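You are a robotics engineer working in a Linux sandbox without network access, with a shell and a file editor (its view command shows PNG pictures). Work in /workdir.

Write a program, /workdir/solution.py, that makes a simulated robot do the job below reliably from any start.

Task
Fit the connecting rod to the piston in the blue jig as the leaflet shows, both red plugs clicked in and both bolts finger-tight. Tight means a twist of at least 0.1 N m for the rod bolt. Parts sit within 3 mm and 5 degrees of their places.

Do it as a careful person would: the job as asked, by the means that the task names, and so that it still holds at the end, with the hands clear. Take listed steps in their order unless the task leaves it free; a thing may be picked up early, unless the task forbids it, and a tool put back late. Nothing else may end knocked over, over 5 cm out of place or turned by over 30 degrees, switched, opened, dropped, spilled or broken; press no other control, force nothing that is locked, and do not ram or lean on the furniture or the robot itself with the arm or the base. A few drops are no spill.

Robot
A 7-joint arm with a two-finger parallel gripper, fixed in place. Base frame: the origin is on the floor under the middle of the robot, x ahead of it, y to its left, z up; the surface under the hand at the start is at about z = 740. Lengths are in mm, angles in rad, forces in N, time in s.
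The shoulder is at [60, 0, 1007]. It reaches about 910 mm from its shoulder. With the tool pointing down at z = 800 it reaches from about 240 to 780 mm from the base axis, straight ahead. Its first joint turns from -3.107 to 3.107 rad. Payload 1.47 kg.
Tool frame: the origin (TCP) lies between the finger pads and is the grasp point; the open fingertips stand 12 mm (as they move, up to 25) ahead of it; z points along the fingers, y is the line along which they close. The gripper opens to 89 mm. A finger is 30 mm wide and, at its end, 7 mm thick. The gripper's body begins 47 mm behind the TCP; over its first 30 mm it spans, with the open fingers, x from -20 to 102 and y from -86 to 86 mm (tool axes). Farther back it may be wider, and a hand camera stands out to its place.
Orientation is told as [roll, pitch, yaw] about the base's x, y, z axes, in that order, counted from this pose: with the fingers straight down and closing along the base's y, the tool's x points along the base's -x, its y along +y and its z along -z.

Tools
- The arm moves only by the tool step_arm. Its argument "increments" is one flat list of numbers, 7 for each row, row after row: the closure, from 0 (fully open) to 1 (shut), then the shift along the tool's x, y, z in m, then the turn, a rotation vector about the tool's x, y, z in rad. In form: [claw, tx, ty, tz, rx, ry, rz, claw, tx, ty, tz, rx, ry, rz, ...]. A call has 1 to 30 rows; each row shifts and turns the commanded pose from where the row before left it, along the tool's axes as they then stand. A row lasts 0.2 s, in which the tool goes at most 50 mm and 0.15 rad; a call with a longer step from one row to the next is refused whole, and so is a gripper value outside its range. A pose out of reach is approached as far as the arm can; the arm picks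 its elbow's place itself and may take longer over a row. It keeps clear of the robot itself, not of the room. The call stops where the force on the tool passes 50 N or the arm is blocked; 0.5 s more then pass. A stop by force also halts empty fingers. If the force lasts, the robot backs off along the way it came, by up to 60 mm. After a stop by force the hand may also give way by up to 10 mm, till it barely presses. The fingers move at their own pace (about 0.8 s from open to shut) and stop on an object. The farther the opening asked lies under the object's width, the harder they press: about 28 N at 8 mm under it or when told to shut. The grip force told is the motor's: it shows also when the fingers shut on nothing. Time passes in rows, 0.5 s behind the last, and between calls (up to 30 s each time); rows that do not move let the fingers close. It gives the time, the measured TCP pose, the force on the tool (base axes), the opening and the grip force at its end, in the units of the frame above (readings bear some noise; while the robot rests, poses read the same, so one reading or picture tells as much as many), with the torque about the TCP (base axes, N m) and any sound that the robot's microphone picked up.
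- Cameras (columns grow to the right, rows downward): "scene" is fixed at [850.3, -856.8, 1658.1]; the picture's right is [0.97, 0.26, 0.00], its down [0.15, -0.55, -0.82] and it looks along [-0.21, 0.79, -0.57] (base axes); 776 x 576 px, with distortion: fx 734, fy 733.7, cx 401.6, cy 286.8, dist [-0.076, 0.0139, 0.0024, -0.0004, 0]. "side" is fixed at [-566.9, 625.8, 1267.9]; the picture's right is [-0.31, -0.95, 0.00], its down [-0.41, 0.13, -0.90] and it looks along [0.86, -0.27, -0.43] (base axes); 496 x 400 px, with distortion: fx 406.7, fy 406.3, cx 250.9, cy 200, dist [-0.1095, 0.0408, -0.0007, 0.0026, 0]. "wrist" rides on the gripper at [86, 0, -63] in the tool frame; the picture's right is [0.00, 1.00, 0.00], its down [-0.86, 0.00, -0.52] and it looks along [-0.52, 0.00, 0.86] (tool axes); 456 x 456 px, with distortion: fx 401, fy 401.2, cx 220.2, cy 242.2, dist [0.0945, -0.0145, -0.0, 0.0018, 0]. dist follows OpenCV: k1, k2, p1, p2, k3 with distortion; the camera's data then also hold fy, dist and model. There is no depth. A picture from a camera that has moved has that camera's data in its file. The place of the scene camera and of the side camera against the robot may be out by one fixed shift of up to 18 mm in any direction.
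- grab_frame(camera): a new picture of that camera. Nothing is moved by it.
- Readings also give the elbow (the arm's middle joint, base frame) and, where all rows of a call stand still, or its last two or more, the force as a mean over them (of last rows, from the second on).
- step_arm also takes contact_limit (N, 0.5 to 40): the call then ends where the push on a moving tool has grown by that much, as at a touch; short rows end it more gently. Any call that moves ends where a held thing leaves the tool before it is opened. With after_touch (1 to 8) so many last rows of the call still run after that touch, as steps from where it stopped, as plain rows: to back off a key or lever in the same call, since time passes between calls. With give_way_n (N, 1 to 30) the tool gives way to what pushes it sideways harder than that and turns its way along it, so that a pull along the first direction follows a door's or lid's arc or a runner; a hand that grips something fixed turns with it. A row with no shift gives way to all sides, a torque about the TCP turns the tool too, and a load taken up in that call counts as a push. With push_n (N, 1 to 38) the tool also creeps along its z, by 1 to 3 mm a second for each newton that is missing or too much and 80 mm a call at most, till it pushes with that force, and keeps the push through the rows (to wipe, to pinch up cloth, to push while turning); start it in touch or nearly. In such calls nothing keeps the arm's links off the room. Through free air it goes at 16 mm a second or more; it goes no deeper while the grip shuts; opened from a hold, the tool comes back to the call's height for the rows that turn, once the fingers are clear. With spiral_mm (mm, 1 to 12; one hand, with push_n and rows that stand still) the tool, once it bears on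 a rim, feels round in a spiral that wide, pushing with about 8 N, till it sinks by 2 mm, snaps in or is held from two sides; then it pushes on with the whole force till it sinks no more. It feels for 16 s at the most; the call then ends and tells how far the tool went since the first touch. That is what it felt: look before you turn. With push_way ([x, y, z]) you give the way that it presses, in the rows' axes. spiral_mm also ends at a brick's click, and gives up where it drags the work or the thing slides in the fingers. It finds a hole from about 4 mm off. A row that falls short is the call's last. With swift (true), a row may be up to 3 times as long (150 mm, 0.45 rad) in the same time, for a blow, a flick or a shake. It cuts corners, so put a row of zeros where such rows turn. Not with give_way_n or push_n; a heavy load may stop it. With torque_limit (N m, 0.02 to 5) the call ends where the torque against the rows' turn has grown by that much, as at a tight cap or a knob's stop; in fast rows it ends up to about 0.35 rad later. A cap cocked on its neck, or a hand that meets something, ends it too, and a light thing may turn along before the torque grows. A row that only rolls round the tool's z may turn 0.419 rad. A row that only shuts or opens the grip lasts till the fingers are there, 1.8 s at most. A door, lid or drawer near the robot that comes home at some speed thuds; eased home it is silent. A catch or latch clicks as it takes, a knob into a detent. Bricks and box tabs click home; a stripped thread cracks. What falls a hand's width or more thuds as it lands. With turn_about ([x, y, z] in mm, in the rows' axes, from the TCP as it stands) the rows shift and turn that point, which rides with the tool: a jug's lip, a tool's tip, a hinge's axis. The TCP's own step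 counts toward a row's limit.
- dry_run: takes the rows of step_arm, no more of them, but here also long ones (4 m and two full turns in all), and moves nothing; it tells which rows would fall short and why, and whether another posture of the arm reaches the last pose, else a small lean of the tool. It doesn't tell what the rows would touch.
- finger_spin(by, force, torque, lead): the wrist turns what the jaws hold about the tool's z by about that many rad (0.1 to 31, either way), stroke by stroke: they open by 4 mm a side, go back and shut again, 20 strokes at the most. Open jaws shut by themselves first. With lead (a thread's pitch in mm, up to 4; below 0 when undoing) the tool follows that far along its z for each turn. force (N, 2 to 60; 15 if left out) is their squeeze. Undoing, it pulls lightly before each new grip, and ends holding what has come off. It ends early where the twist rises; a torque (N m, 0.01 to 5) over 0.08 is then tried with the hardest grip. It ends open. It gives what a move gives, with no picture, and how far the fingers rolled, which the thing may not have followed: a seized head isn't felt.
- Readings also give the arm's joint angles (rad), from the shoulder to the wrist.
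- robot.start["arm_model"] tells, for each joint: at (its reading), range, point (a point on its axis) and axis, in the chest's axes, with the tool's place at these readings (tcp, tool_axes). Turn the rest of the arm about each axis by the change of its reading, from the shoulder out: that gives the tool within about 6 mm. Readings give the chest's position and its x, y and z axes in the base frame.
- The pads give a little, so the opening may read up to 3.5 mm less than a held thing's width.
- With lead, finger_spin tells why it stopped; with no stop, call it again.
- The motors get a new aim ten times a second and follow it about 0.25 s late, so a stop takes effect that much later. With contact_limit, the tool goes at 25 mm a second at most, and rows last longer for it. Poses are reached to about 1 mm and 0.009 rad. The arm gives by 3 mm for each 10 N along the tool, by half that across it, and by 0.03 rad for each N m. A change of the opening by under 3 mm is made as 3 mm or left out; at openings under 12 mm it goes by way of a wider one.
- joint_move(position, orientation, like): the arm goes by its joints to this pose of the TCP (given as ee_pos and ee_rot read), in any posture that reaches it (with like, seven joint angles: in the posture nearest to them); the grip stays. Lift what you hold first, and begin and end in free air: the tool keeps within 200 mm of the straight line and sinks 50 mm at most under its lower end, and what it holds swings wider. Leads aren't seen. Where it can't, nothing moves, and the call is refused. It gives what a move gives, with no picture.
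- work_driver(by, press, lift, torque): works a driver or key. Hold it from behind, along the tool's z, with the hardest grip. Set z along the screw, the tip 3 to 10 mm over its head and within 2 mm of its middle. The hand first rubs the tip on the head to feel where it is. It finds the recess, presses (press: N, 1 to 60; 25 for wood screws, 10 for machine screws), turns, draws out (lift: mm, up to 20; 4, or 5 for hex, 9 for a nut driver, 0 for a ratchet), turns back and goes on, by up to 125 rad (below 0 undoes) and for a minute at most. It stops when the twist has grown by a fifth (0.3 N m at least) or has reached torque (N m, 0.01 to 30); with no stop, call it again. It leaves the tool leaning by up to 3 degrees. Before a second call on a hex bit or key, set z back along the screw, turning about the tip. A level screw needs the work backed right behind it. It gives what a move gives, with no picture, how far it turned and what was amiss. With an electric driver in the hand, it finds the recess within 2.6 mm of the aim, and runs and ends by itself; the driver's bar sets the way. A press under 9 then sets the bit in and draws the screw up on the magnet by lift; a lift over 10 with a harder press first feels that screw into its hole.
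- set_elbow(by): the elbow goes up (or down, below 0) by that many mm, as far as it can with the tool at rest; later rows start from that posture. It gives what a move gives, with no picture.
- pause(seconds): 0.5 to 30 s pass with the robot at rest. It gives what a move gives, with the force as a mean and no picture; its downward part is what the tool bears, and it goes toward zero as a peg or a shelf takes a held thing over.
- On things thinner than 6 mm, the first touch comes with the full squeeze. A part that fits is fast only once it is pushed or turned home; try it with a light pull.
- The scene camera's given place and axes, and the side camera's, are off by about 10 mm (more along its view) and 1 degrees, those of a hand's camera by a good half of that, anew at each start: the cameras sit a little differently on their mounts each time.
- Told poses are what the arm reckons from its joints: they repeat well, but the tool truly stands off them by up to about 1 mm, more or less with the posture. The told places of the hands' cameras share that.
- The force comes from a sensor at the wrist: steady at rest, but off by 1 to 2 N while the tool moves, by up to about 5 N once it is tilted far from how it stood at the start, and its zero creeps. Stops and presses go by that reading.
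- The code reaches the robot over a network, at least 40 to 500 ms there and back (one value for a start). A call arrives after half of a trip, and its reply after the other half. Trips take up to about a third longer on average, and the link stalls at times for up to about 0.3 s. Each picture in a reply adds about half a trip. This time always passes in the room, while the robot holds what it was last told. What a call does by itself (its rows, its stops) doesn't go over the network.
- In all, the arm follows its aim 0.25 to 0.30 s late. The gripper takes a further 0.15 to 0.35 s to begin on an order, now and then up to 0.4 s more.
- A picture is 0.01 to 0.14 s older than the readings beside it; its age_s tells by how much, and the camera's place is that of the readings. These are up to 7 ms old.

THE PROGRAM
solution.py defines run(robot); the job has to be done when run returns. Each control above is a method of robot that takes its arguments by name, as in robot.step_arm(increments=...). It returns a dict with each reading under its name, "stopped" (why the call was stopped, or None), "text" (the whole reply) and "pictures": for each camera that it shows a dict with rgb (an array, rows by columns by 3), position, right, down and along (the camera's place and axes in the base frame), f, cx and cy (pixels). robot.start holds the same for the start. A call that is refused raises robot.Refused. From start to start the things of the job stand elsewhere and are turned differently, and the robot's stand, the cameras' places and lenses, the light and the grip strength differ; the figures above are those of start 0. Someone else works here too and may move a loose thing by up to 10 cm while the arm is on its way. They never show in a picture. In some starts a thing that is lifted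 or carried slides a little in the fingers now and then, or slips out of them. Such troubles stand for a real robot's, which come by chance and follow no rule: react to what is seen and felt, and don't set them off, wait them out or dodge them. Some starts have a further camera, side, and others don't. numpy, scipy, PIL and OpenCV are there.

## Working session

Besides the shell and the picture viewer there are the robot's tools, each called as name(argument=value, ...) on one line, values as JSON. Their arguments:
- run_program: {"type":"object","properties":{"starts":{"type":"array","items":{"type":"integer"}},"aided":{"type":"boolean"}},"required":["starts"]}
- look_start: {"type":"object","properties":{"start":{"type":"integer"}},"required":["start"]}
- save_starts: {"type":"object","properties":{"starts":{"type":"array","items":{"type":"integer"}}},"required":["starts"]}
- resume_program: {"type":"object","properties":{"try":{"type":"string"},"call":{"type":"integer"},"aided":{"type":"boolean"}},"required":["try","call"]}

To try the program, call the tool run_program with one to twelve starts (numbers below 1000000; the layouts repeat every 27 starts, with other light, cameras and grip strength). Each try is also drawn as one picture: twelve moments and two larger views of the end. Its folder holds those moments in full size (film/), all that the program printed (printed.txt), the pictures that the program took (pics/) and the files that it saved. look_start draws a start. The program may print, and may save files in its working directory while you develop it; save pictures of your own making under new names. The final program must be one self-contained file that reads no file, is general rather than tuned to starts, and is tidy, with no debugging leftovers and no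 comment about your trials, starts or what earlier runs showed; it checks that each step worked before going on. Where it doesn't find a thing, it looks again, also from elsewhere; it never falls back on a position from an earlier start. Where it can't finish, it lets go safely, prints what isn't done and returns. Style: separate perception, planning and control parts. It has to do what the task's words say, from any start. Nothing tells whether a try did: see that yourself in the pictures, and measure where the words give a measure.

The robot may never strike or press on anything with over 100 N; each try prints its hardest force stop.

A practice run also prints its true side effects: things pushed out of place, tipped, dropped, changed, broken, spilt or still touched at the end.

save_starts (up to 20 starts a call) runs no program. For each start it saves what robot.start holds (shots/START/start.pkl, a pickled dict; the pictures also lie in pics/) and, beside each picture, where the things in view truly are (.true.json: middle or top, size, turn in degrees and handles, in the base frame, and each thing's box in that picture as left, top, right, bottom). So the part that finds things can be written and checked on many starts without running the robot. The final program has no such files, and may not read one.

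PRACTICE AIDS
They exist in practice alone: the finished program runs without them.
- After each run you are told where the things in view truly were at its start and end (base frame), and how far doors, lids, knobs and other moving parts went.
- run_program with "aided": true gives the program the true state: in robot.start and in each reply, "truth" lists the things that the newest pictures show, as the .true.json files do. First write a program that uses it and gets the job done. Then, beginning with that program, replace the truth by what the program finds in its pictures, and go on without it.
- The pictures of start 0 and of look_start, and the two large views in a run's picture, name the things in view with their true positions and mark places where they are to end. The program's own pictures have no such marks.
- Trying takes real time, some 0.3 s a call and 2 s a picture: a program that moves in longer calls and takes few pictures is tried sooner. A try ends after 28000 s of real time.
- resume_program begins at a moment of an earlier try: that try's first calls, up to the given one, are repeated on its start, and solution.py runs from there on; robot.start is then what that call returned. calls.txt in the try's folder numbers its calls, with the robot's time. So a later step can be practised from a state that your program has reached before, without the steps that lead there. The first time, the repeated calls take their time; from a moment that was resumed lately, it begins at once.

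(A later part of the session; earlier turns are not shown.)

```bash
cd /workdir; cat src/d1_view.py src/d2_fit.py src/d3_jig.py
```

```text
# ======================================================================================
# Perception
# ======================================================================================

class View:
    """One picture, with its lens and the place of its camera."""

    def __init__(self, picture, tool=None, opening=None):
        self.rgb = picture["rgb"]
        self.focal = np.array([picture["f"], picture.get("fy", picture["f"])])
        self.centre = np.array([picture["cx"], picture["cy"]])
        self.dist = np.array(picture.get("dist", np.zeros(5)), float)
        self.size = np.array(self.rgb.shape[1::-1])
        axes = np.array([picture["right"], picture["down"], picture["along"]]).T
        self.told = pose(picture["position"], Rotation.from_matrix(axes).as_matrix())
        self.T = self.told
        self.tool, self.opening = tool, opening
        self.fingers = [] if tool is None else fingers(tool, opening)

    @property
    def position(self):
        return self.T[:3, 3]

    def moved(self, tool):
        """The same camera with the tool at another pose, to tell what it would see from there."""
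        view = copy.copy(self)
        view.T, view.fingers = tool @ inv(self.tool) @ self.T, fingers(tool, self.opening)
        return view

    def sees(self, points, bodies, border=12):
        seen = self.within(self.project(points), border)
        seen[seen] = ~self.hidden(points[seen], [*bodies, *self.fingers])
        return seen

    def gradients(self):
        smooth = cv2.GaussianBlur(self.rgb.astype(np.float32), (0, 0), 0.7)
        return [cv2.Scharr(smooth, -1, *d, scale=1 / 32) for d in ((1, 0), (0, 1))]

    def tints(self):
        """Logarithms of red over green and of blue over green; dark pixels count as grey."""
        logs = np.log(cv2.GaussianBlur(self.rgb.astype(np.float32), (0, 0), 0.8) + 12)
        return logs[..., [0, 2]] - logs[..., 1:2]

    def pixels(self, local):
        """Pixels of points that are given in the camera's frame."""
        flat = np.clip(local[..., :2] / np.maximum(local[..., 2:], 1.0), -1.3, 1.3)
        x, y = flat[..., 0], flat[..., 1]
        k1, k2, p1, p2 = self.dist[:4]
        rr = x * x + y * y
        gain = 1 + rr * (k1 + rr * k2)
        bent = np.stack([x * gain + 2 * p1 * x * y + p2 * (rr + 2 * x * x),
                         y * gain + 2 * p2 * x * y + p1 * (rr + 2 * y * y)], -1)
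        return bent * self.focal + self.centre

    def project(self, points):
        return self.pixels(apply(inv(self.T), points))

    def within(self, uv, border=2):
        return np.all((uv >= border) & (uv <= self.size - 1 - border), axis=-1)

    def rays(self, uv):
        uv = np.asarray(uv, float)
        flat = cv2.undistortPoints(((uv - self.centre) / self.focal).reshape(-1, 1, 2), np.eye(3), self.dist)
        return np.insert(flat.reshape(uv.shape), 2, 1, axis=-1) @ self.T[:3, :3].T

    def on_level(self, uv, z):
        rays = self.rays(uv)
        return self.position + rays * (z - self.position[2]) / np.minimum(rays[..., 2:], -1e-3)

    def silhouette(self, bodies):
        mask = np.zeros(self.rgb.shape[:2], np.uint8)
        for body in bodies:
            local = apply(inv(self.T) @ body.T, body.mesh.triangles)
            local = local[(local[..., 2] > 5).all(1) & (np.linalg.det(local) < 0)]
            for corners in np.round(self.pixels(local) * 8).astype(np.int32):
                cv2.fillConvexPoly(mask, corners, 1, shift=3)
        return mask > 0

    def hidden(self, points, bodies, slack=0.8):
        """Which of the points lie behind one of the bodies."""
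        rays = points - self.position
        hidden = np.zeros(len(points), bool)
        ranges = np.linalg.norm(rays, axis=1)
        for body in bodies:
            middle = apply(body.T, body.mesh.middle) - self.position
            nearest = np.clip(rays @ middle / ranges ** 2, 0, 1)[:, None] * rays
            near = np.flatnonzero(~hidden & (np.linalg.norm(nearest - middle, axis=1) < body.mesh.radius))
            if not len(near):
                continue
            eye = apply(inv(body.T), self.position)
            corners = body.mesh.triangles - eye
            corners = corners[np.sum(corners[:, 0] * body.mesh.normals, axis=1) < 0]
            walls = np.cross(np.roll(corners, -1, axis=1), corners)
            volume = np.sum(walls[:, 0] * corners[:, 2], axis=1).astype(np.float32)
            local = (rays[near] @ body.T[:3, :3]).astype(np.float32)
            a, b, c = (local @ walls[:, i].T.astype(np.float32) for i in range(3))
            reach = (1 - slack / ranges[near, None]).astype(np.float32)
            hidden[near] = ((a > 0) & (b > 0) & (c > 0) & (volume < (a + b + c) * reach)).any(1)
        return hidden


def sample(image, uv):
    """Values of the image at the pixels uv, which have two leading axes."""
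    return cv2.remap(image, uv.astype(np.float32), None, cv2.INTER_LINEAR, borderMode=cv2.BORDER_REPLICATE)


class Outline:
    """The edge points of a body that a view shows, and the picture's edges near each."""

    def __init__(self, view, body, others=()):
        mesh = body.mesh
        eye = apply(inv(body.T), view.position)
        faces = np.sum(mesh.sides * (eye - mesh.points), axis=2) > 0
        index = np.flatnonzero((faces[0] != faces[1]) | (mesh.sharp & faces[0]))
        to_camera = inv(view.T) @ body.T
        index = index[view.within(view.pixels(apply(to_camera, mesh.points[index])), 3)]
        index = index[~view.hidden(apply(body.T, mesh.points[index]), [*others, body])]
        self.view, self.points = view, apply(body.T, mesh.points[index])
        local = apply(to_camera, mesh.points[index])
        self.uv = view.pixels(local)
        slopes = np.stack([view.pixels(local + 0.01 * d) - self.uv for d in view.T[:3, :3]], 2) / 0.01
        along = np.einsum("nij,nj->ni", slopes, mesh.tangents[index] @ body.T[:3, :3].T)
        self.weights = np.minimum(np.linalg.norm(along, axis=1) * mesh.lengths[index], 12) / 4
        self.normals = unit(along[:, ::-1] * [1, -1])
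        self.slopes, self.pull = slopes, np.einsum("ni,nij->nj", self.normals, slopes)
        self.strokes = along * mesh.lengths[index, None]

    def draw(self, mask, width):
        ends = np.stack([self.uv - self.strokes / 2, self.uv + self.strokes / 2], 1)
        cv2.polylines(mask, np.round(ends * 8).astype(np.int32), False, 1, width, shift=3)

    def search(self, reach, keep=4):
        """Offsets along the normals and strengths (0 to 1) of the best edges within reach."""
        if not len(self.uv):
            return np.zeros((0, keep)), np.zeros((0, keep))
        steps = np.arange(-math.ceil(reach) - 1, math.ceil(reach) + 2)
        uv = self.uv[:, None] + steps[:, None] * self.normals[:, None]
        gx, gy = (sample(g, uv) for g in self.view.gradients)
        nx, ny = self.normals.T[:, :, None, None]
        across = np.linalg.norm(gx * nx + gy * ny, axis=2)
        along = np.linalg.norm(gx * ny - gy * nx, axis=2)[:, 1:-1]
        before, peak, after = across[:, :-2], across[:, 1:-1], across[:, 2:]
        offsets = steps[1:-1] + 0.5 * (after - before) / np.maximum(2 * peak - before - after, 1e-3)
        clear = np.maximum(peak - 1.5 * along - 1.0, 0) * ((peak > before) & (peak >= after))
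        best = np.argsort(-clear, axis=1)[:, :keep]
        clear = np.take_along_axis(clear, best, 1)
        return np.where(clear > 0, np.take_along_axis(offsets, best, 1), 99.0), clear / (clear + 6)

    def jacobian(self, pivot):
        """Pixels along the normals for each shift of the body and each turn about pivot."""
        return np.column_stack([self.pull, np.cross(self.points - pivot, self.pull)])


def settle(J, offsets, strengths, weights, stiffness, bias, reach):
    """The step that lays most edge points on edges, matched softly and ever more strictly.

    stiffness and bias give the prior: the cost of a step s is s' stiffness s / 2 + bias' s.
    """
    step = np.zeros(J.shape[1])
    for sigma in np.geomspace(max(reach / 2, 0.8), 0.6, 9):
        misses = offsets - (J @ step)[:, None]
        odds = strengths * np.exp(-0.5 * (misses / sigma) ** 2)
        odds *= (weights / (odds.sum(1) + 0.25))[:, None] / sigma ** 2
        information = J.T @ (J * odds.sum(1)[:, None])
        step = np.linalg.solve(information + stiffness, J.T @ (odds * offsets).sum(1) - bias)
    return step, information


def outlines_of(body, views, others):
    return [Outline(view, body, [*others, *view.fingers]) for view in views]


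def drift(T, origin, pivot):
    """The shift of pivot, a point of the body, and the turn that lead from origin to T."""
    return np.concatenate([apply(T, pivot) - apply(origin, pivot), rotvec(T[:3, :3] @ origin[:3, :3].T)])


def stepped(T, step, pivot):
    R = turn(step[3:]) @ T[:3, :3]
    return pose(apply(T, pivot) + step[:3] - R @ pivot, R)


def fitted(body, views, others, spreads, reaches, axes=np.eye(3), expected=None):
    """The pose in which the body's edges lie best on those of the views.

    spreads tell how far it may be from the expected pose, along and about the given axes.
    """
    mesh, T = body.mesh, body.T
    expected = T if expected is None else expected
    both = np.kron(np.eye(2), axes)
    stiffness = both @ np.diag(1 / np.square(spreads)) @ both.T
    for reach in reaches:
        outlines = outlines_of(Body(mesh, T), views, others)
        rows = [(o.jacobian(apply(T, mesh.middle)), *o.search(reach), o.weights) for o in outlines]
        step, _ = settle(*map(np.concatenate, zip(*rows)), stiffness,
                         stiffness @ drift(T, expected, mesh.middle), reach)
        T = stepped(T, step, mesh.middle)
    return T


def evidence(body, views, others, tolerance=1.2):
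    """The share of the body's edges that the views bear out, and the length of those that they should show."""
    borne, length = 0.0, 0.0
    for outline in outlines_of(body, views, others):
        offsets, strengths = outline.search(tolerance + 0.5)
        if len(offsets):
            borne += outline.weights @ (strengths * np.exp(-0.5 * (offsets / tolerance) ** 2)).max(1)
            length += outline.weights.sum()
    return borne / max(length, 1.0), length


def calibrated(mount, jig, views, reaches):
    """The correction to the wrist camera's place and the jig's pose that best explain the views."""
    stiffness = np.diag(1 / np.square([30, 30, 3, 0.002, 0.002, 0.2, 6, 6, 12, 0.012, 0.012, 0.012]))
    expected = jig
    for reach in reaches:
        rows = []
        for view in views:
            view.T = view.told @ mount
            outline = Outline(view, Body(JIG, jig), [Body(PISTON, jig), *view.fingers])
            of_camera = outline.jacobian(view.position) @ np.kron(np.eye(2), view.T[:3, :3])
            rows.append((np.column_stack([outline.jacobian(jig[:3, 3]), -of_camera]),
                         *outline.search(reach), outline.weights))
        so_far = np.concatenate([drift(jig, expected, np.zeros(3)), drift(mount, np.eye(4), np.zeros(3))])
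        step, _ = settle(*map(np.concatenate, zip(*rows)), stiffness, stiffness @ so_far, reach)
        jig, mount = stepped(jig, step[:6], np.zeros(3)), mount @ twist(step[6:])
    for view in views:
        view.T = view.told @ mount
    return mount, jig


def upright(part):
    """The part's pose, turned about its own axis, if it has one, till its x points up or ahead."""
    if not part.kind.lathed:
        return part.T
    axis = part.T[:3, 2]
    return pose(part.T[:3, 3], frame_from(axis, np.cross(axis, Z) if abs(axis[2]) < 0.9 else Y))


def settled(part, bench):
    """The part's pose set exactly on the bench or on a board, if it nearly lies so."""
    kind, T = part.kind, upright(part)
    for up in [(rest @ S)[2, :3] for rest in kind.rests for S in kind.alike]:
        if angle_between(up, T[2, :3]) < rad(4):
            rested = stepped(T, np.concatenate([np.zeros(3), np.cross(T[:3, :3] @ up, Z)]), kind.mesh.middle)
            above = apply(rested, kind.mesh.corners)[:, 2].min() - bench - np.array([0, BOARD_TOP])
            if np.abs(above).min() < 2:
                return shifted(rested, -Z * min(above, key=abs))
    return T


def blue_of(view):
    """How surely each pixel has the jig's blue, from 0 to 1."""
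    pale = view.rgb.sum(2, dtype=int) >= np.percentile(view.rgb.sum(2, dtype=int), 70)
    red, blue = np.moveaxis(view.tints - np.median(view.tints[pale], axis=0), 2, 0)
    return np.clip(np.minimum(blue - red - 0.35, 3 * blue - 0.2) / 0.25, 0, 1).astype(np.float32)


def jig_guesses(view):
    """Poses in which the jig would cover a blue patch of the view, each with how well it would."""
    blue = blue_of(view)
    patches = cv2.morphologyEx((blue > 0.5).astype(np.uint8), cv2.MORPH_CLOSE, np.ones((11, 11)))
    _, _, stats, middles = cv2.connectedComponentsWithStats(patches)
    for patch in 1 + np.argsort(-stats[1:, cv2.CC_STAT_AREA])[:5]:
        spot = view.on_level(middles[patch], BENCH_HEIGHT + 60) - 60 * Z
        if stats[patch, cv2.CC_STAT_AREA] < 100 or not 300 < np.linalg.norm(spot[:2]) < 950:
            continue
        for yaw in heading(spot) - rad(span(30, 150, 7.5)):
            T = pose(spot, turn(Z * yaw))
            for _ in range(2):
                score, by = covering(blue, view.silhouette([Body(JIG, T)]) & ~view.silhouette([Body(PISTON, T)]))
                middle = T[:3, 3] + 40 * Z
                T = shifted(T, view.on_level(view.project(middle) + by, middle[2]) - middle)
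            yield score, T


def covering(image, shape):
    """The best overlap, from 0 to 1, of the shape with the image near it, and the shift that gives it."""
    left, top, width, height = cv2.boundingRect(shape.astype(np.uint8))
    if min(width, height) < 8:
        return 0.0, np.zeros(2)
    margin = max(width, height) // 3
    window = np.pad(image, margin)[top:top + height + 2 * margin, left:left + width + 2 * margin]
    template = shape[top:top + height, left:left + width].astype(np.float32)
    _, most, _, place = cv2.minMaxLoc(cv2.matchTemplate(window, template, cv2.TM_CCORR))
    return 2 * most / (template.sum() + window.sum()), np.array(place, float) - margin


def rough_jig(views):
    """The likeliest pose of the jig in any of the views, or None."""
    best, found = 0.16, None
    for view in views:
        for overlap, T in sorted(jig_guesses(view), key=lambda guess: -guess[0])[:8]:
            for reaches in ((8, 5), (3, 2)):
                T = fitted(Body(JIG, T), [view], [Body(PISTON, T)], [15, 15, 3, 0.002, 0.002, 0.1], reaches)
            score = overlap * evidence(Body(JIG, T), [view], [Body(PISTON, T)], 1.5)[0]
            if score > best:
                best, found = score, T
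    return found
```

```bash
cd /workdir; cat src/d4_fixtures.py src/d5_parts.py; cat e17.py t7.py t19.py
```

```text
class Clues:
    """What a view shows besides the known bodies: edges, sorted by their direction, and colours."""

    DIRECTIONS = 8

    def __init__(self, view, white, solid, flat):
        """Things may lie on the flat bodies, but not on the solid ones."""
        self.view, self.tints = view, view.tints - white
        known = cv2.dilate(view.silhouette([*solid, *view.fingers]).astype(np.uint8), np.ones((5, 5)))
        self.open = (known == 0) & ~view.silhouette([Body(s, body.T) for body in flat for s in body.mesh.solids[1:]])
        for body in flat:
            Outline(view, body, [other for other in flat if other is not body]).draw(known, 4)
        self.unknown = known == 0
        gx, gy = view.gradients
        xx, xy, yy = (np.einsum("ijk,ijk->ij", a, b) for a, b in ((gx, gx), (gx, gy), (gy, gy)))
        floor = 1.0 + np.median(np.sqrt(xx + yy))
        self.edges = []
        for angle in np.arange(self.DIRECTIONS) * np.pi / self.DIRECTIONS:
            across = np.maximum(xx * math.cos(angle) ** 2 + xy * math.sin(2 * angle) + yy * math.sin(angle) ** 2, 0)
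            clear = np.maximum(np.sqrt(across) - 1.5 * np.sqrt(np.abs(xx + yy - across)) - floor, 0) * self.unknown
            self.edges.append(cv2.GaussianBlur(cv2.dilate(clear / (clear + 6), np.ones((3, 3))), (0, 0), 1.0))
        self.edges = np.array(self.edges)

    def explain(self, body):
        """Takes the edges of a body that has been found out of the clues."""
        covered = cv2.dilate(self.view.silhouette([body]).astype(np.uint8), np.ones((5, 5))) > 0
        self.edges[:, covered], self.unknown[covered] = 0, False

    def support(self, body, others, shifts):
        """For each shift of the body, how far its outline runs along edges, less what chance would give."""
        outline = Outline(self.view, body, [*others, *self.view.fingers])
        some = slice(None, None, 1 + len(outline.uv) // 70)
        uv = outline.uv[some] + np.einsum("nij,sj->sni", outline.slopes[some], shifts, optimize=True)
        column, row = np.moveaxis(np.clip(np.rint(uv).astype(int), 0, self.view.size - 1), 2, 0)
        angles = np.arctan2(*outline.normals[some].T[::-1])
        direction = np.rint(angles / np.pi * self.DIRECTIONS).astype(int) % self.DIRECTIONS
        found = self.edges[direction, row, column] - np.where(self.unknown[row, column], 0.3, 0.1)
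        return found @ outline.weights[some] * some.step


def best_shift(body, clues, others, shifts):
    """The support of the body at the best of the shifts, and its pose there."""
    support = sum(clue.support(body, others, shifts) for clue in clues)
    return support.max(), shifted(body.T, shifts[np.argmax(support)])


class Chart:
    """A map of the bench as seen from above, in the jig's frame."""

    CELL = 3.0

    def __init__(self, jig):
        self.jig = jig
        xs, ys = span(-480, BENCH[1, 0], self.CELL), span(BENCH[0, 1], BENCH[1, 1], self.CELL)
        self.points = apply(jig, np.stack([*np.meshgrid(xs, ys), np.zeros((len(ys), len(xs)))], -1))

    def layers(self, views, images, masks, height):
        """What each image shows of the level at that height: NaN where its mask or its frame hides it."""
        found = []
        for view, image, mask in zip(views, images, masks):
            uv = view.project(self.points + height * Z)
            layer = sample(image.astype(np.float32), uv)
            layer[~view.within(uv) | (sample(mask.astype(np.uint8), uv) == 0)] = np.nan
            found.append(layer)
        return np.array(found)


def middle_values(layers, share=0.5):
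    """The value at that share of the way from the least to the greatest of the layers; 0 where none has one."""
    count = np.isfinite(layers).sum(0, keepdims=True)
    rank = np.floor(share * np.maximum(count - 1, 0) + 0.5).astype(int)
    return np.nan_to_num(np.take_along_axis(np.sort(layers, axis=0), rank, 0)[0])


def likeness(tints, colour, tolerance=0.2):
    return np.exp(-0.5 * np.sum(np.square(tints - TINTS[colour]), axis=-1) / tolerance ** 2)


def find_plate(chart, likely, mesh):
    """The pose, but for a half turn, in which the mesh's base plate best covers a likely patch of the chart."""
    low, high = mesh.solids[0].low, mesh.solids[0].high
    cells = np.stack(np.meshgrid(*[span(-55, 55, 1) * Chart.CELL] * 2), -1)
    best, found = 0.0, None
    for yaw in rad(span(-90, 87, 3)):
        beyond = np.max(np.abs(cells @ turn(Z * yaw)[:2, :2]) - (high - low)[:2] / 2, axis=-1)
        inside, around = beyond < 0, (beyond > 0) & (beyond < 14)
        fit = cv2.filter2D(likely, -1, inside / inside.sum() - around / around.sum(), borderType=cv2.BORDER_CONSTANT)
        _, most, _, (column, row) = cv2.minMaxLoc(fit)
        if most > best:
            best, found = most, pose(chart.points[row, column], chart.jig[:3, :3] @ turn(Z * yaw))
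    return [found @ side @ pose(-(low + high) / 2 * [1, 1, 0]) for side in (np.eye(4), HALF_TURN)] if best > 0.2 else []


def nearest_views(views, point, screens, count):
    """The views that show the point best, from sides as different as may be."""
    seeing = [view for view in views if view.sees(point[None], screens, 25)[0]]
    ways = np.array([view.position - point for view in seeing]).reshape(-1, 3)
    worth, chosen = 1 / np.linalg.norm(ways, axis=1), []
    for _ in range(min(count, len(seeing))):
        best = int(np.argmax(worth))
        chosen.append(seeing[best])
        worth *= np.minimum(0.3 + np.linalg.norm(unit(ways) - unit(ways[best]), axis=1), 1)
        worth[best] = 0
    return chosen


ON_BENCH = np.array([8, 8, 0.3, 0.002, 0.002, 0.1])


def find_fixture(mesh, guesses, views, others, least):
    """The body, standing on the bench near one of the guesses, that the views bear out best; or None."""
    clues = [Clues(view, 0, others, []) for view in views]
    shifts = grid(span(-33, 33, 3), span(-33, 33, 3), [0])
    guesses = sorted((best_shift(Body(mesh, T), clues, others, shifts) for T in guesses), key=lambda guess: -guess[0])
    bodies = [Body(mesh, fitted(Body(mesh, T), views, others, ON_BENCH, (8, 4, 2, 2))) for _, T in guesses[:4]]
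    shares = [evidence(body, views, others)[0] for body in bodies]
    return bodies[int(np.argmax(shares))] if max(shares, default=0) > least else None


def find_fixtures(jig, views):
    """The bench's tint in the views, and by name those of the stand, the boards and the leaflet that they show."""
    chart, others = Chart(jig), [Body(JIG, jig), Body(PISTON, jig)]
    masks = [~view.silhouette([*others, *view.fingers]) for view in views]
    tints = middle_values(chart.layers(views, [view.tints for view in views], masks, BOARD_TOP))
    white = np.median(tints[np.linalg.norm(tints, axis=2) > 0], axis=0)
    for _ in range(2):
        white = np.median(tints[np.linalg.norm(tints - white, axis=2) < 0.2], axis=0)
    found = {}
    for name, mesh, colour in (("stand", STAND, "orange"), ("wide board", WIDE_BOARD, "wood"),
                               ("narrow board", NARROW_BOARD, "wood")):
        likely = likeness(tints - white, colour)
        for body in found.values():
            likely[body.mesh.distance(apply(inv(body.T), chart.points + 4 * Z), 5) < 3] = 0
        guesses = [T @ spin(Z, rad(yaw)) for T in find_plate(chart, likely, mesh) for yaw in (-2, 0, 2)]
        near = nearest_views(views, guesses[0][:3, 3] + 15 * Z, others, 7) if guesses else []
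        body = near and find_fixture(mesh, guesses, near, [*others, *found.values()], 0.25)
        if body:
            found[name] = body
    guesses = [jig @ pose((x, y, 0), turn(Z * rad(yaw))) for x, y, yaw in grid((-600, -540, -480), (-15, 45), span(-16, 16, 2))]
    near = nearest_views(views, apply(jig, (-350, -40, 100)), others, 6)
    body = near and find_fixture(LEAFLET, guesses, near, [*others, *found.values()], 0.2)
    if body:
        found["leaflet"] = body
    return white, found


def stir_of(chart, clues):
    """Where on the chart the views agree that something unknown lies, from 0 to 1."""
    disc, stirs = cv2.getStructuringElement(cv2.MORPH_ELLIPSE, (15, 15)), []
    for clue in clues:
        colourful = np.maximum(likeness(clue.tints, "red", 0.3), likeness(clue.tints, "yellow", 0.3))
        stir = np.maximum(clue.edges.max(0), colourful)
        stirs.append(cv2.GaussianBlur(cv2.morphologyEx(stir, cv2.MORPH_CLOSE, disc), (0, 0), 2))
    views, masks = [clue.view for clue in clues], [clue.open for clue in clues]
    found = []
    for height in (6, 15, 26):
        layers = chart.layers(views, stirs, masks, height)
        found.append(middle_values(layers, 0.25) * (np.isfinite(layers).sum(0) > 1))
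    return cv2.GaussianBlur(np.max(found, axis=0), (0, 0), 1)


def colour_error(part, clues):
    """How far the middle tint of the pixels that the part would cover is from its own."""
    tints = np.concatenate([clue.tints[clue.view.silhouette([part]) & clue.open] for clue in clues])
    return np.linalg.norm(np.median(tints, axis=0) - TINTS[part.kind.colour]) if len(tints) else 0.0


def shows_colour(clues, spot, colour):
    around = (spot + grid(span(-14, 14, 2), span(-14, 14, 2), [12]))[None]
    shares = [np.mean(likeness(sample(clue.tints, clue.view.project(around)), colour, 0.3) > 0.6) for clue in clues]
    return np.median(shares) > 0.04


LOOSE = np.array([6, 6, 4, 0.15, 0.15, 0.15])


def recognise(spot, clues, others, floors):
    """The part that best explains the clues near the spot, lying on or between the floors; or None."""
    views, guesses = [clue.view for clue in clues], []
    for kind in STOCK:
        if kind is not ROD and shows_colour(clues, spot, kind.colour):
            reach = min(kind.mesh.radius, 36)
            shifts = grid(span(-reach, reach, 2), span(-reach, reach, 2), floors)
            shifts = shifts[np.hypot(*shifts[:, :2].T) <= reach]
            found = [best_shift(Part(kind, shifted(T, spot)), clues[:4], others, shifts) for T in kind.lies]
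            guesses += [(support, Part(kind, T)) for support, T in sorted(found, key=lambda guess: -guess[0])[:3]]
    best, found = 0.0, None
    for _, part in sorted(guesses, key=lambda guess: -guess[0])[:9]:
        part.T = fitted(part, views, others, LOOSE, (6, 4, 2, 2))
        part.share, length = evidence(part, views, others)
        score = (part.share - 0.25) * length
        part.info=(score,part.share,colour_error(part, clues))
        if score > best and colour_error(part, clues) < 0.3:
            best, found = score, part
    return found


def find_parts(chart, views, white, solid, flat, lacking):
    """The parts that the views show besides the known bodies, and the spots that stay unexplained.

    The search ends once as many of each kind are found as are lacking.
    """
    clues = {view: Clues(view, white, solid, flat) for view in views}
    stir, found, doubts = stir_of(chart, list(clues.values())), [], []
    lacking = collections.Counter(lacking)
    while stir.max() > 0.3 and +lacking and len(doubts) < 8:
        spot, others = chart.points[np.unravel_index(np.argmax(stir), stir.shape)], [*solid, *flat, *found]
        peak=stir.max()
        stir[np.linalg.norm(chart.points - spot, axis=2) < 16] = 0
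        near = [clues[view] for view in nearest_views(views, spot + 12 * Z, others, 6)]
        raised = any(body.mesh.distance(apply(inv(body.T), spot + 6 * Z), 40) < 40 for body in flat if body.mesh is not BENCH_TOP)
        part = recognise(spot, near, others, (0, 4, 8, 11.5) if raised else (0,)) if len(near) > 1 else None
        if part and part.share > 0.36:
            found.append(part)
            lacking[part.kind] -= 1
            for height in (5, 15, 26):
                stir[part.mesh.distance(apply(inv(part.T), chart.points + height * Z), 20) < 18] = 0
            for clue in clues.values():
                clue.explain(part)
            part.info+=(peak,)
        else:
            doubts.append(spot)
            print('      doubt',apply(inv(chart.jig),spot).round()[:2],round(peak,2),part and (part.kind.name,np.round(part.info,2)))
    return found, doubts


def run(robot):
    spy(robot); arm=Arm(robot); K=arm.kinematics; mount=np.eye(4); J=None
    try:
        pics=robot.start['pictures']; cam=View(pics['wrist'],arm.T,arm.opening)
        J=rough_jig([cam]+[View(p) for n,p in pics.items() if n!='wrist'])
        def look(points,targets,distances,screens,near,want,most):
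            sp=Space(K,[Body(UNSEEN,J)]); cam.T=cam.told@mount; V=[]
            for T,q in plan_looks(sp,cam,arm.q,viewpoints(sp,cam,targets,distances,(0,20,40)),points,screens,near,want,most):
                arm.travel(sp,T,q); V.append(arm.picture(mount))
            return V
        V=look(apply(J,thinned(JIG.points,50)),[J[:3,3]+Z*70],(300,380),[],350,4,4)
        J1=rough_jig(V); L('rough',rel(J,J1)); mount,J=calibrated(mount,J1,V,(24,16,8,4,2,2)); L('cal',rel(J1,J),rel(np.eye(4),mount),evidence(Body(JIG,J),V,[Body(PISTON,J)]))
        V+=look(apply(J,grid(span(-460,600,40),span(-160,140,50),[10])),apply(J,grid(span(-400,500,100),[0,70],[0])),(330,400),[Body(JIG,J)],380,3.5,16)
        J1=J; mount,J=calibrated(mount,J1,V,(4,2,2)); L('cal',rel(J1,J),rel(np.eye(4),mount),evidence(Body(JIG,J),V,[Body(PISTON,J)]),J[:3,3],np.degrees(heading(J[:3,0])))
    finally: save(mount=mount,jig=J)
exec(open('/workdir/lib.py').read())
for st in map(int,sys.argv[1:]):
    K,jig,fixed,parts=scene_of(st); done=[]
    for name,seat in assembly(jig).items():
        c=[p for p in parts if p.kind is seat.kind]
        if seat.kind is SHELL: c.sort(key=lambda p:-p.T[2,2]*seat.T[2,2])
        if seat.kind is PLUG: c.sort(key=lambda p:-p.T[:3,2]@seat.T[:3,2])
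        if c:
            part=c[0]; parts.remove(part); space=Space(K,[*fixed.values(),*parts,*done])
            for k in range(3):
                t=time.time(); src=Seat(part.kind,upright(part),run=165 if part.kind is ROD else 40)
                plan=plan_transfer(space,jig,src,seat,1.5)
                if not plan:
                    H=holds_of(part.kind); print(st,name,apply(inv(jig),part.middle).round(),'NO PLAN pick %.1f put %.1f'%(Station(space,src,H).least.min(),Station(space,seat,H).least.min()),round(time.time()-t,1),flush=True); break
                v,s=plan; c0=Station(space,src,Holds(v.hold,v.width)).least[0]; c,w=cheapest([Station(space,s,Holds(v.hold,v.width))],0); w=w[0]
                t1=time.time()-t; t=time.time(); r=Router(space,v.width,load_of(part.kind,v.hold)).route(v.loaded_q,v.loaded,w.loaded_q,w.loaded)
                print(st,'%-12s'%name,apply(inv(jig),part.T[:3,3]).round()[:2],'pick %.1f'%c0,desc(v.tool,jig),'op',round(v.opening-v.width),'|','put %.1f'%c,desc(w.tool,jig),'gap',w.gap,'' if s is seat else 'STAGE %s'%apply(inv(jig),s.T[:3,3]).round(),'t %.1f %.1f'%(t1,time.time()-t),''.join('L' if l[2] else 'J' for l in r) if r else 'NOROUTE',flush=True)
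                if s is seat: break
                part=Part(part.kind,s.T)
        done.append(Part(seat.kind,seat.T))
exec(open('/workdir/lib.py').read())
k,n=int(sys.argv[1]),int(sys.argv[2])
for l in open(sys.argv[3]).read().split('\n')[:-1][k::n]:
    st,name=l.split(' ',1); jig,sp,part,seat=state_at(int(st),name); t=time.time()
    G=rough_grasps(sp,part,np.random.default_rng(0)); f,s,c,T=climb.info
    print(st,name,apply(inv(jig),part.middle).round(),'fault %.1f score %.1f n %d'%(f,s,c),desc(T,jig),G and G[0][2],'%.0fs'%(time.time()-t),flush=True)
```

```bash
cd /workdir; cat harness.py; cat truthlib.py; cat v/fail.txt | tr '\n' ';'; echo; grep -c . v/plan.txt; awk '$1==1' v/plan.txt
```

```text
import pickle,json
LOG=open('log.txt','w')
np.set_printoptions(precision=2,suppress=True,linewidth=170)
def L(*a): print(*a,file=LOG,flush=True)
SHOTS=[]
def rel(J,T):
    D=inv(J)@T; return '%s r%s'%(D[:3,3].round(2),np.degrees(rotvec(D[:3,:3])).round(1))
class H:
    def __init__(s,robot,st,D,J,things,done=()):
        if 'arm_model' not in robot.start:
            d=robot.pause(seconds=.5); robot.start={**st,**d}
        s.arm=Arm(robot); s.D,s.J=D,J; s.K=s.arm.kinematics; s.robot=robot
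        j,s.fixed,s.parts=from_truth(things); off=J[:3,3]-j[:3,3]
        for b in [*s.fixed.values(),*s.parts]: b.T=shifted(b.T,off)
        for k in('jig','piston','room'): s.fixed[k].T=J
        s.seats=assembly(J); s.done=[]
        for n in done: p=s.choose(n); s.parts.remove(p); s.done.append(Part(p.kind,s.seats[n].T))
    def bodies(s): return [*s.fixed.values(),*s.parts,*s.done]
    def space(s): return Space(s.K,s.bodies())
    def choose(s,name):
        seat=s.seats[name]; c=[p for p in s.parts if p.kind is seat.kind]
        if seat.kind is SHELL: c=[p for p in c if p.T[2,2]*seat.T[2,2]>0]
        if seat.kind is PLUG: c=[p for p in c if p.T[:3,2]@seat.T[:3,2]>0]
        return c[0]
    def snap(s,tag):
        v=s.arm.picture(s.D); v.tag=tag; SHOTS.append(dict(pictures=dict(wrist=dict(rgb=v.rgb,f=v.focal[0],fy=v.focal[1],cx=v.centre[0],cy=v.centre[1],dist=v.dist,position=v.told[:3,3],right=v.told[:3,0],down=v.told[:3,1],along=v.told[:3,2])),tag=tag,pose=dict(ee_pos=v.tool[:3,3],ee_rot=Rotation.from_matrix(v.tool[:3,:3]@TOOL_DOWN).as_euler('xyz'),opening=v.opening)))
        return v
    def save(s): pickle.dump(SHOTS,open('shots.pkl','wb'))
    def rep(s,tag,H=None):
        a=s.arm; L('  ',tag,'p',apply(inv(s.J),(a.T if H is None else a.T@inv(H))[:3,3]),'F',a.force@s.J[:3,:3],'op',a.opening,(a.stopped or '')[:90],[l for l in a.text.split('\n') if 'click' in l or 'sound' in l or 'heard' in l])
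    def look(s,target,n=2,dist=(170,230),tag='look',slants=(20,40)):
        sp=s.space(); P,Q,C=viewpoints(sp,target,dist,round(s.arm.opening,0),slants=slants); V=[]
        cam=(P@CAMERA)[:,:3,3]; dirs=unit(cam-target)
        for i in range(len(P)):
            pts=np.linspace(cam[i],target+dirs[i]*45,25)
            if min(b.mesh.distance(apply(inv(b.T),pts),20).min() for b in s.bodies())<8: C[i]+=10
        C=C+np.linalg.norm(cam-target,axis=1)/100
        for k in range(n):
            i=int(np.argmin(C+.3*np.abs(Q-s.arm.q)@Router.EFFORT)); s.arm.travel(sp,P[i],Q[i]); V.append(s.snap(tag)); C=C+4*np.clip(dirs@dirs[i]-.7,0,1)/.3
        return V
    def locate(s,part):
        V=s.V=s.look(part.middle); o=[b for b in s.bodies() if b is not part]; T0=part.T
        if part.kind is BOLT:
            c=[Part(BOLT,stepped(part.T,np.array([0,0,0,0,0,y]),BOLT.mesh.middle)) for y in(0,np.pi)]
            for p in c: p.T=fitted(p,V,o,[4,4,2,.05,.05,.1],[10,5,3,2])
            part.T=max(c,key=lambda p:evidence(p,V,o)[0]).T
        part.T=fitted(part,V,o,[4,4,2,.05,.05,.1],[10,5,3,2]); part.T=settled(part,s.J[2,3]); T0=upright(Part(part.kind,T0)); L('  located',rel(T0,part.T),np.round(evidence(part,V,o),2))
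    def fetch(s,name):
        """returns visit at seat, hold"""
        seat=s.seats[name]; part=s.choose(name); a=s.arm
        for k in range(3):
            if a.opening<60: a.set_jaws(60)
            s.locate(part); s.parts.remove(part); sp=s.space()
            plan=plan_transfer(sp,s.J,Seat(part.kind,upright(part),run=165 if part.kind is ROD else 40),seat,1.5)
            v,dest=plan; L(name,'pick',rel(s.J,v.tool),'open',v.opening,'stage' if dest is not seat else '')
            a.set_jaws(v.opening); a.travel(Space(s.K,[*s.bodies(),part]),v.empty,v.empty_q)
            a.slide(v.tool,3,touch=5); s.rep('at'); va=s.snap(name+' at'); T0=part.T; part.T=fitted(part,[*s.V,va,va],s.bodies(),[1,1,1,.02,.02,.02],[4,2]); L('  at fit',rel(T0,part.T))
            hold=v.hold@inv(v.tool)@T0@inv(part.T)@a.T; D=inv(hold); c=apply(D,part.mesh.middle); L('  off centre',c[1]); hold=inv(shifted(D,-Y*c[1]))
            a.set_jaws(0); s.rep('grip'); s.snap(name+' grip'); a.slide(v.loaded,4,touch=12); s.rep('lift'); vw=s.snap(name+' lift')
            P=Part(part.kind,a.T@inv(hold)); T=fitted(P,[vw],s.bodies(),[2,.3,2,.01,.1,.01],[10,5,3,2],a.T[:3,:3]); L('  in hand',drift(inv(a.T)@T,inv(hold),part.mesh.middle)*[1,1,1,57,57,57],np.round(evidence(Part(part.kind,T),[vw],s.bodies()),2))
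            c,w=cheapest([Station(sp,dest,Holds(hold,v.width))],0); w=w[0]; L('  put',rel(s.J,w.tool),'gap',w.gap,'open',w.opening)
            a.travel(sp,w.loaded,w.loaded_q,load_of(part.kind,hold)); vb=s.snap(name+' before')
            if dest is seat:
                T=fitted(Body(JIG,s.J),[vb],[s.fixed['piston'],*s.done,*s.parts,s.fixed['stand'],Body(part.mesh,a.T@inv(hold))],[.7,.7,.7,1e-4,1e-4,1e-4],[4,2]); d=T[:3,3]-s.J[:3,3]; L('  jig seen',d@s.J[:3,:3],'servo',(a.T[:3,3]-a.aim[:3,3])@s.J[:3,:3])
                w.tool=shifted(w.tool,d); w.empty=shifted(w.empty,d); s.d=d
            if dest is seat: s.done.append(Part(part.kind,seat.T)); return w
            a.slide(shifted(w.tool,-Z*3),2,touch=4); s.rep('set down',w.hold); part=Part(part.kind,a.T@inv(w.hold)); s.parts.insert(0,part); s.leave(w)
    def leave(s,w):
        a=s.arm; a.set_jaws(w.opening); a.shift(w.empty[:3,3]-w.tool[:3,3],4,touch=8); s.rep('left')
    def trace(s,d,n,tag,H,stop=35):
        a=s.arm
        for i in range(n):
            a.shift(d); a.rest(2); s.rep(tag+' aim %s'%apply(inv(s.J),(a.aim@inv(H))[:3,3]),H)
            if a.stopped or -a.force@unit(d)>stop: break
    def goto(s,G,load=None):
        sp=s.space(); q,c=sp.postures(G[None]); s.arm.travel(sp,G,q[0],load)
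    def down(s,p,az=90,tilt=0,lean=0): return s.J@pose(p,turn(Z*rad(az+180))@turn(-Y*rad(tilt))@turn(X*rad(lean))@TOOL_DOWN)
_n=Arm._note
def _note(self,reply):
    _n(self,reply)
    for l in self.text.split('\n'):
        if l.startswith('heard'): L('      ***',l,reply['clock'])
Arm._note=_note
def insert(s,w,name,push=6,beyond=3,touch=4,tol=2.5):
    a=s.arm; seat=s.seats[name]
    short=lambda: (w.tool[:3,3]-a.T[:3,3])@seat.way
    a.slide(shifted(w.tool,seat.way*(beyond+w.gap)),1.2,touch=touch); s.rep(name+' short %.1f'%short(),w.hold); s.snap(name+' touch')
    if short()>tol:
        a.rest(5,push_n=push,spiral_mm=3,push_way=(seat.way@a.aim[:3,:3]).tolist()); a.aim=a.T; s.rep('spiral short %.1f'%short(),w.hold); s.snap(name+' touch')
def from_truth(things):
    """fixtures and parts from a truth list (development only)"""
    fixed={}; parts=[]
    p=[t for t in things if t['name']=='bare piston'][0]; jig=pose([*p['centre'][:2],740],turn(Z*rad(round(p['yaw']/45)*45)))
    for t in things:
        n=t['name']; c=np.array(t['centre'],float); R=turn(Z*rad(t['yaw'])); tl=t.get('tilt',0)
        def P(kind,R): parts.append(Part(kind,pose(c-R@kind.mesh.middle,R)))
        if n=='connecting rod':
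            P(ROD,R); fixed['stand']=Body(STAND,pose([c[0],c[1],740],R))
        elif n=='rod bearing cap': P(CAP,R)
        elif n=='gudgeon pin': P(PIN,R@Z_TO_X[:3,:3])
        elif n=='bearing shell': P(SHELL,R@UPSIDE_DOWN[:3,:3] if tl<90 else R)
        elif n=='yellow transit core': P(CORE,R@Z_TO_X[:3,:3] if t['foot_top_z'][1]-t['foot_top_z'][0]>45 or 1 else R)
        elif n=='dowel sleeve': P(SLEEVE,R@turn(Y*rad(tl)))
        elif n=='red pin plug': P(PLUG,R@turn(Y*rad(tl)) if (R@X)@(jig[:3,3]-c)>0 else R@turn(-Y*rad(tl)))
        elif n=='rod bolt': P(BOLT,R@turn(Y*rad(tl)))
        elif n=='rod leaflet': fixed['leaflet']=Body(LEAFLET,pose([c[0],c[1],740],R))
    for q in parts:
        if q.kind is PLUG:
            a=heading(q.T[:3,2]); left=apply(inv(jig),q.T[:3,3])[0]<0
            T=pose([*q.T[:2,3],740],turn(Z*a))
            if left: fixed['wide']=Body(WIDE_BOARD,T@pose([0,20,0]))
            else: fixed['narrow']=Body(NARROW_BOARD,T@HALF_TURN@pose([0,90,0]))
    for t in things:
        for k,m in (('wide',WIDE_BOARD),('narrow',NARROW_BOARD)):
            if t['name'].startswith(k): fixed[k]=Body(m,pose([*t['centre'][:2],740],turn(Z*rad(t['yaw']))))
    fixed.setdefault('leaflet',Body(LEAFLET,jig@pose([-545,0,0])))
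    fixed.update(jig=Body(JIG,jig),piston=Body(PISTON,jig),room=Body(ROOM,jig))
    return jig,fixed,parts
0 front bolt;1 front bolt;4 front bolt;5 front sleeve;5 rear bolt;5 front bolt;6 rear bolt;7 front bolt;8 rear sleeve;8 cap;9 rear bolt;9 front bolt;10 front sleeve;10 rear bolt;11 pin;11 lower shell;12 lower shell;12 rear bolt;12 front bolt;13 rear sleeve;15 front sleeve;16 front sleeve;16 front bolt;17 core;17 upper shell;17 front bolt;18 front sleeve;18 front bolt;19 pin;19 front sleeve;19 upper shell;20 front sleeve;21 lower shell;22 pin;23 core;23 front bolt;24 pin;24 upper shell;24 front bolt;25 front sleeve;25 front bolt;26 lower shell;26 core;26 front bolt;
361
1 rod          [146.  51.] pick 1.1 tilt 10 lean   0 cam  -75 op 13 | put 0.7 tilt 10 lean   0 cam   90 gap 0  t 1.6 0.2 JL
1 pin          [-272.  -52.] pick 0.1 tilt 10 lean  -0 cam    2 op 13 | put 2.0 tilt 10 lean  -0 cam  180 gap 42  t 10.3 0.2 JL
1 left plug    [-201.  -36.] pick 0.4 tilt 18 lean -15 cam  178 op 13 | put 0.5 tilt 10 lean  -0 cam -180 gap 0  t 0.5 0.2 LJL
1 right plug   [ 275. -117.] pick 0.1 tilt 11 lean  -0 cam    1 op 13 | put 1.4 tilt 31 lean -30 cam    5 gap 0  t 0.4 0.2 JL
1 rear sleeve  [ -79. -121.] pick 0.3 tilt  6 lean  -0 cam  105 op 13 | put 0.6 tilt  0 lean  -0 cam  150 gap 0  t 3.6 0.2 LJ
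1 front sleeve [-236. -120.] pick 0.1 tilt  6 lean  -2 cam -165 op 13 | put 0.6 tilt  0 lean  -0 cam  150 gap 0  t 5.1 0.2 JL
1 lower shell  [374. 117.] pick 0.7 tilt 45 lean  -0 cam   84 op 13 | put 1.0 tilt 45 lean   0 cam   90 gap 0 STAGE [ 160. -127.   26.] t 1.8 0.2 LJ
1 lower shell  [ 160. -127.] pick 0.5 tilt  0 lean   0 cam   -0 op 13 | put 1.1 tilt  0 lean   0 cam   90 gap 6  t 1.3 0.2 JL
1 core         [393. -33.] pick 0.2 tilt 15 lean  -0 cam   36 op 13 | put 0.0 tilt  0 lean   0 cam   90 gap 0  t 0.7 0.2 LJ
1 upper shell  [363.  42.] pick 0.2 tilt 15 lean  -0 cam   82 op 13 | put 1.6 tilt 15 lean   0 cam   90 gap 9  t 0.4 0.1 JL
1 cap          [  53. -129.] pick 0.0 tilt  0 lean  -0 cam   43 op 13 | put 0.9 tilt  0 lean   0 cam   90 gap 3  t 0.8 0.2 LJ
1 rear bolt    [-202.   46.] pick 0.1 tilt  7 lean   0 cam -132 op 13 | put 0.1 tilt  7 lean  -0 cam  -60 gap 0 STAGE [ 133. -116.    8.] t 6.1 0.4 JJJ
1 rear bolt    [ 133. -116.] pick 0.1 tilt  8 lean  -0 cam  120 op 13 | put 1.8 tilt 75 lean  -0 cam  165 gap 13  t 5.9 0.4 JL
1 front bolt [-257.   64.   15.] NO PLAN pick inf put 0.2 11.0
```

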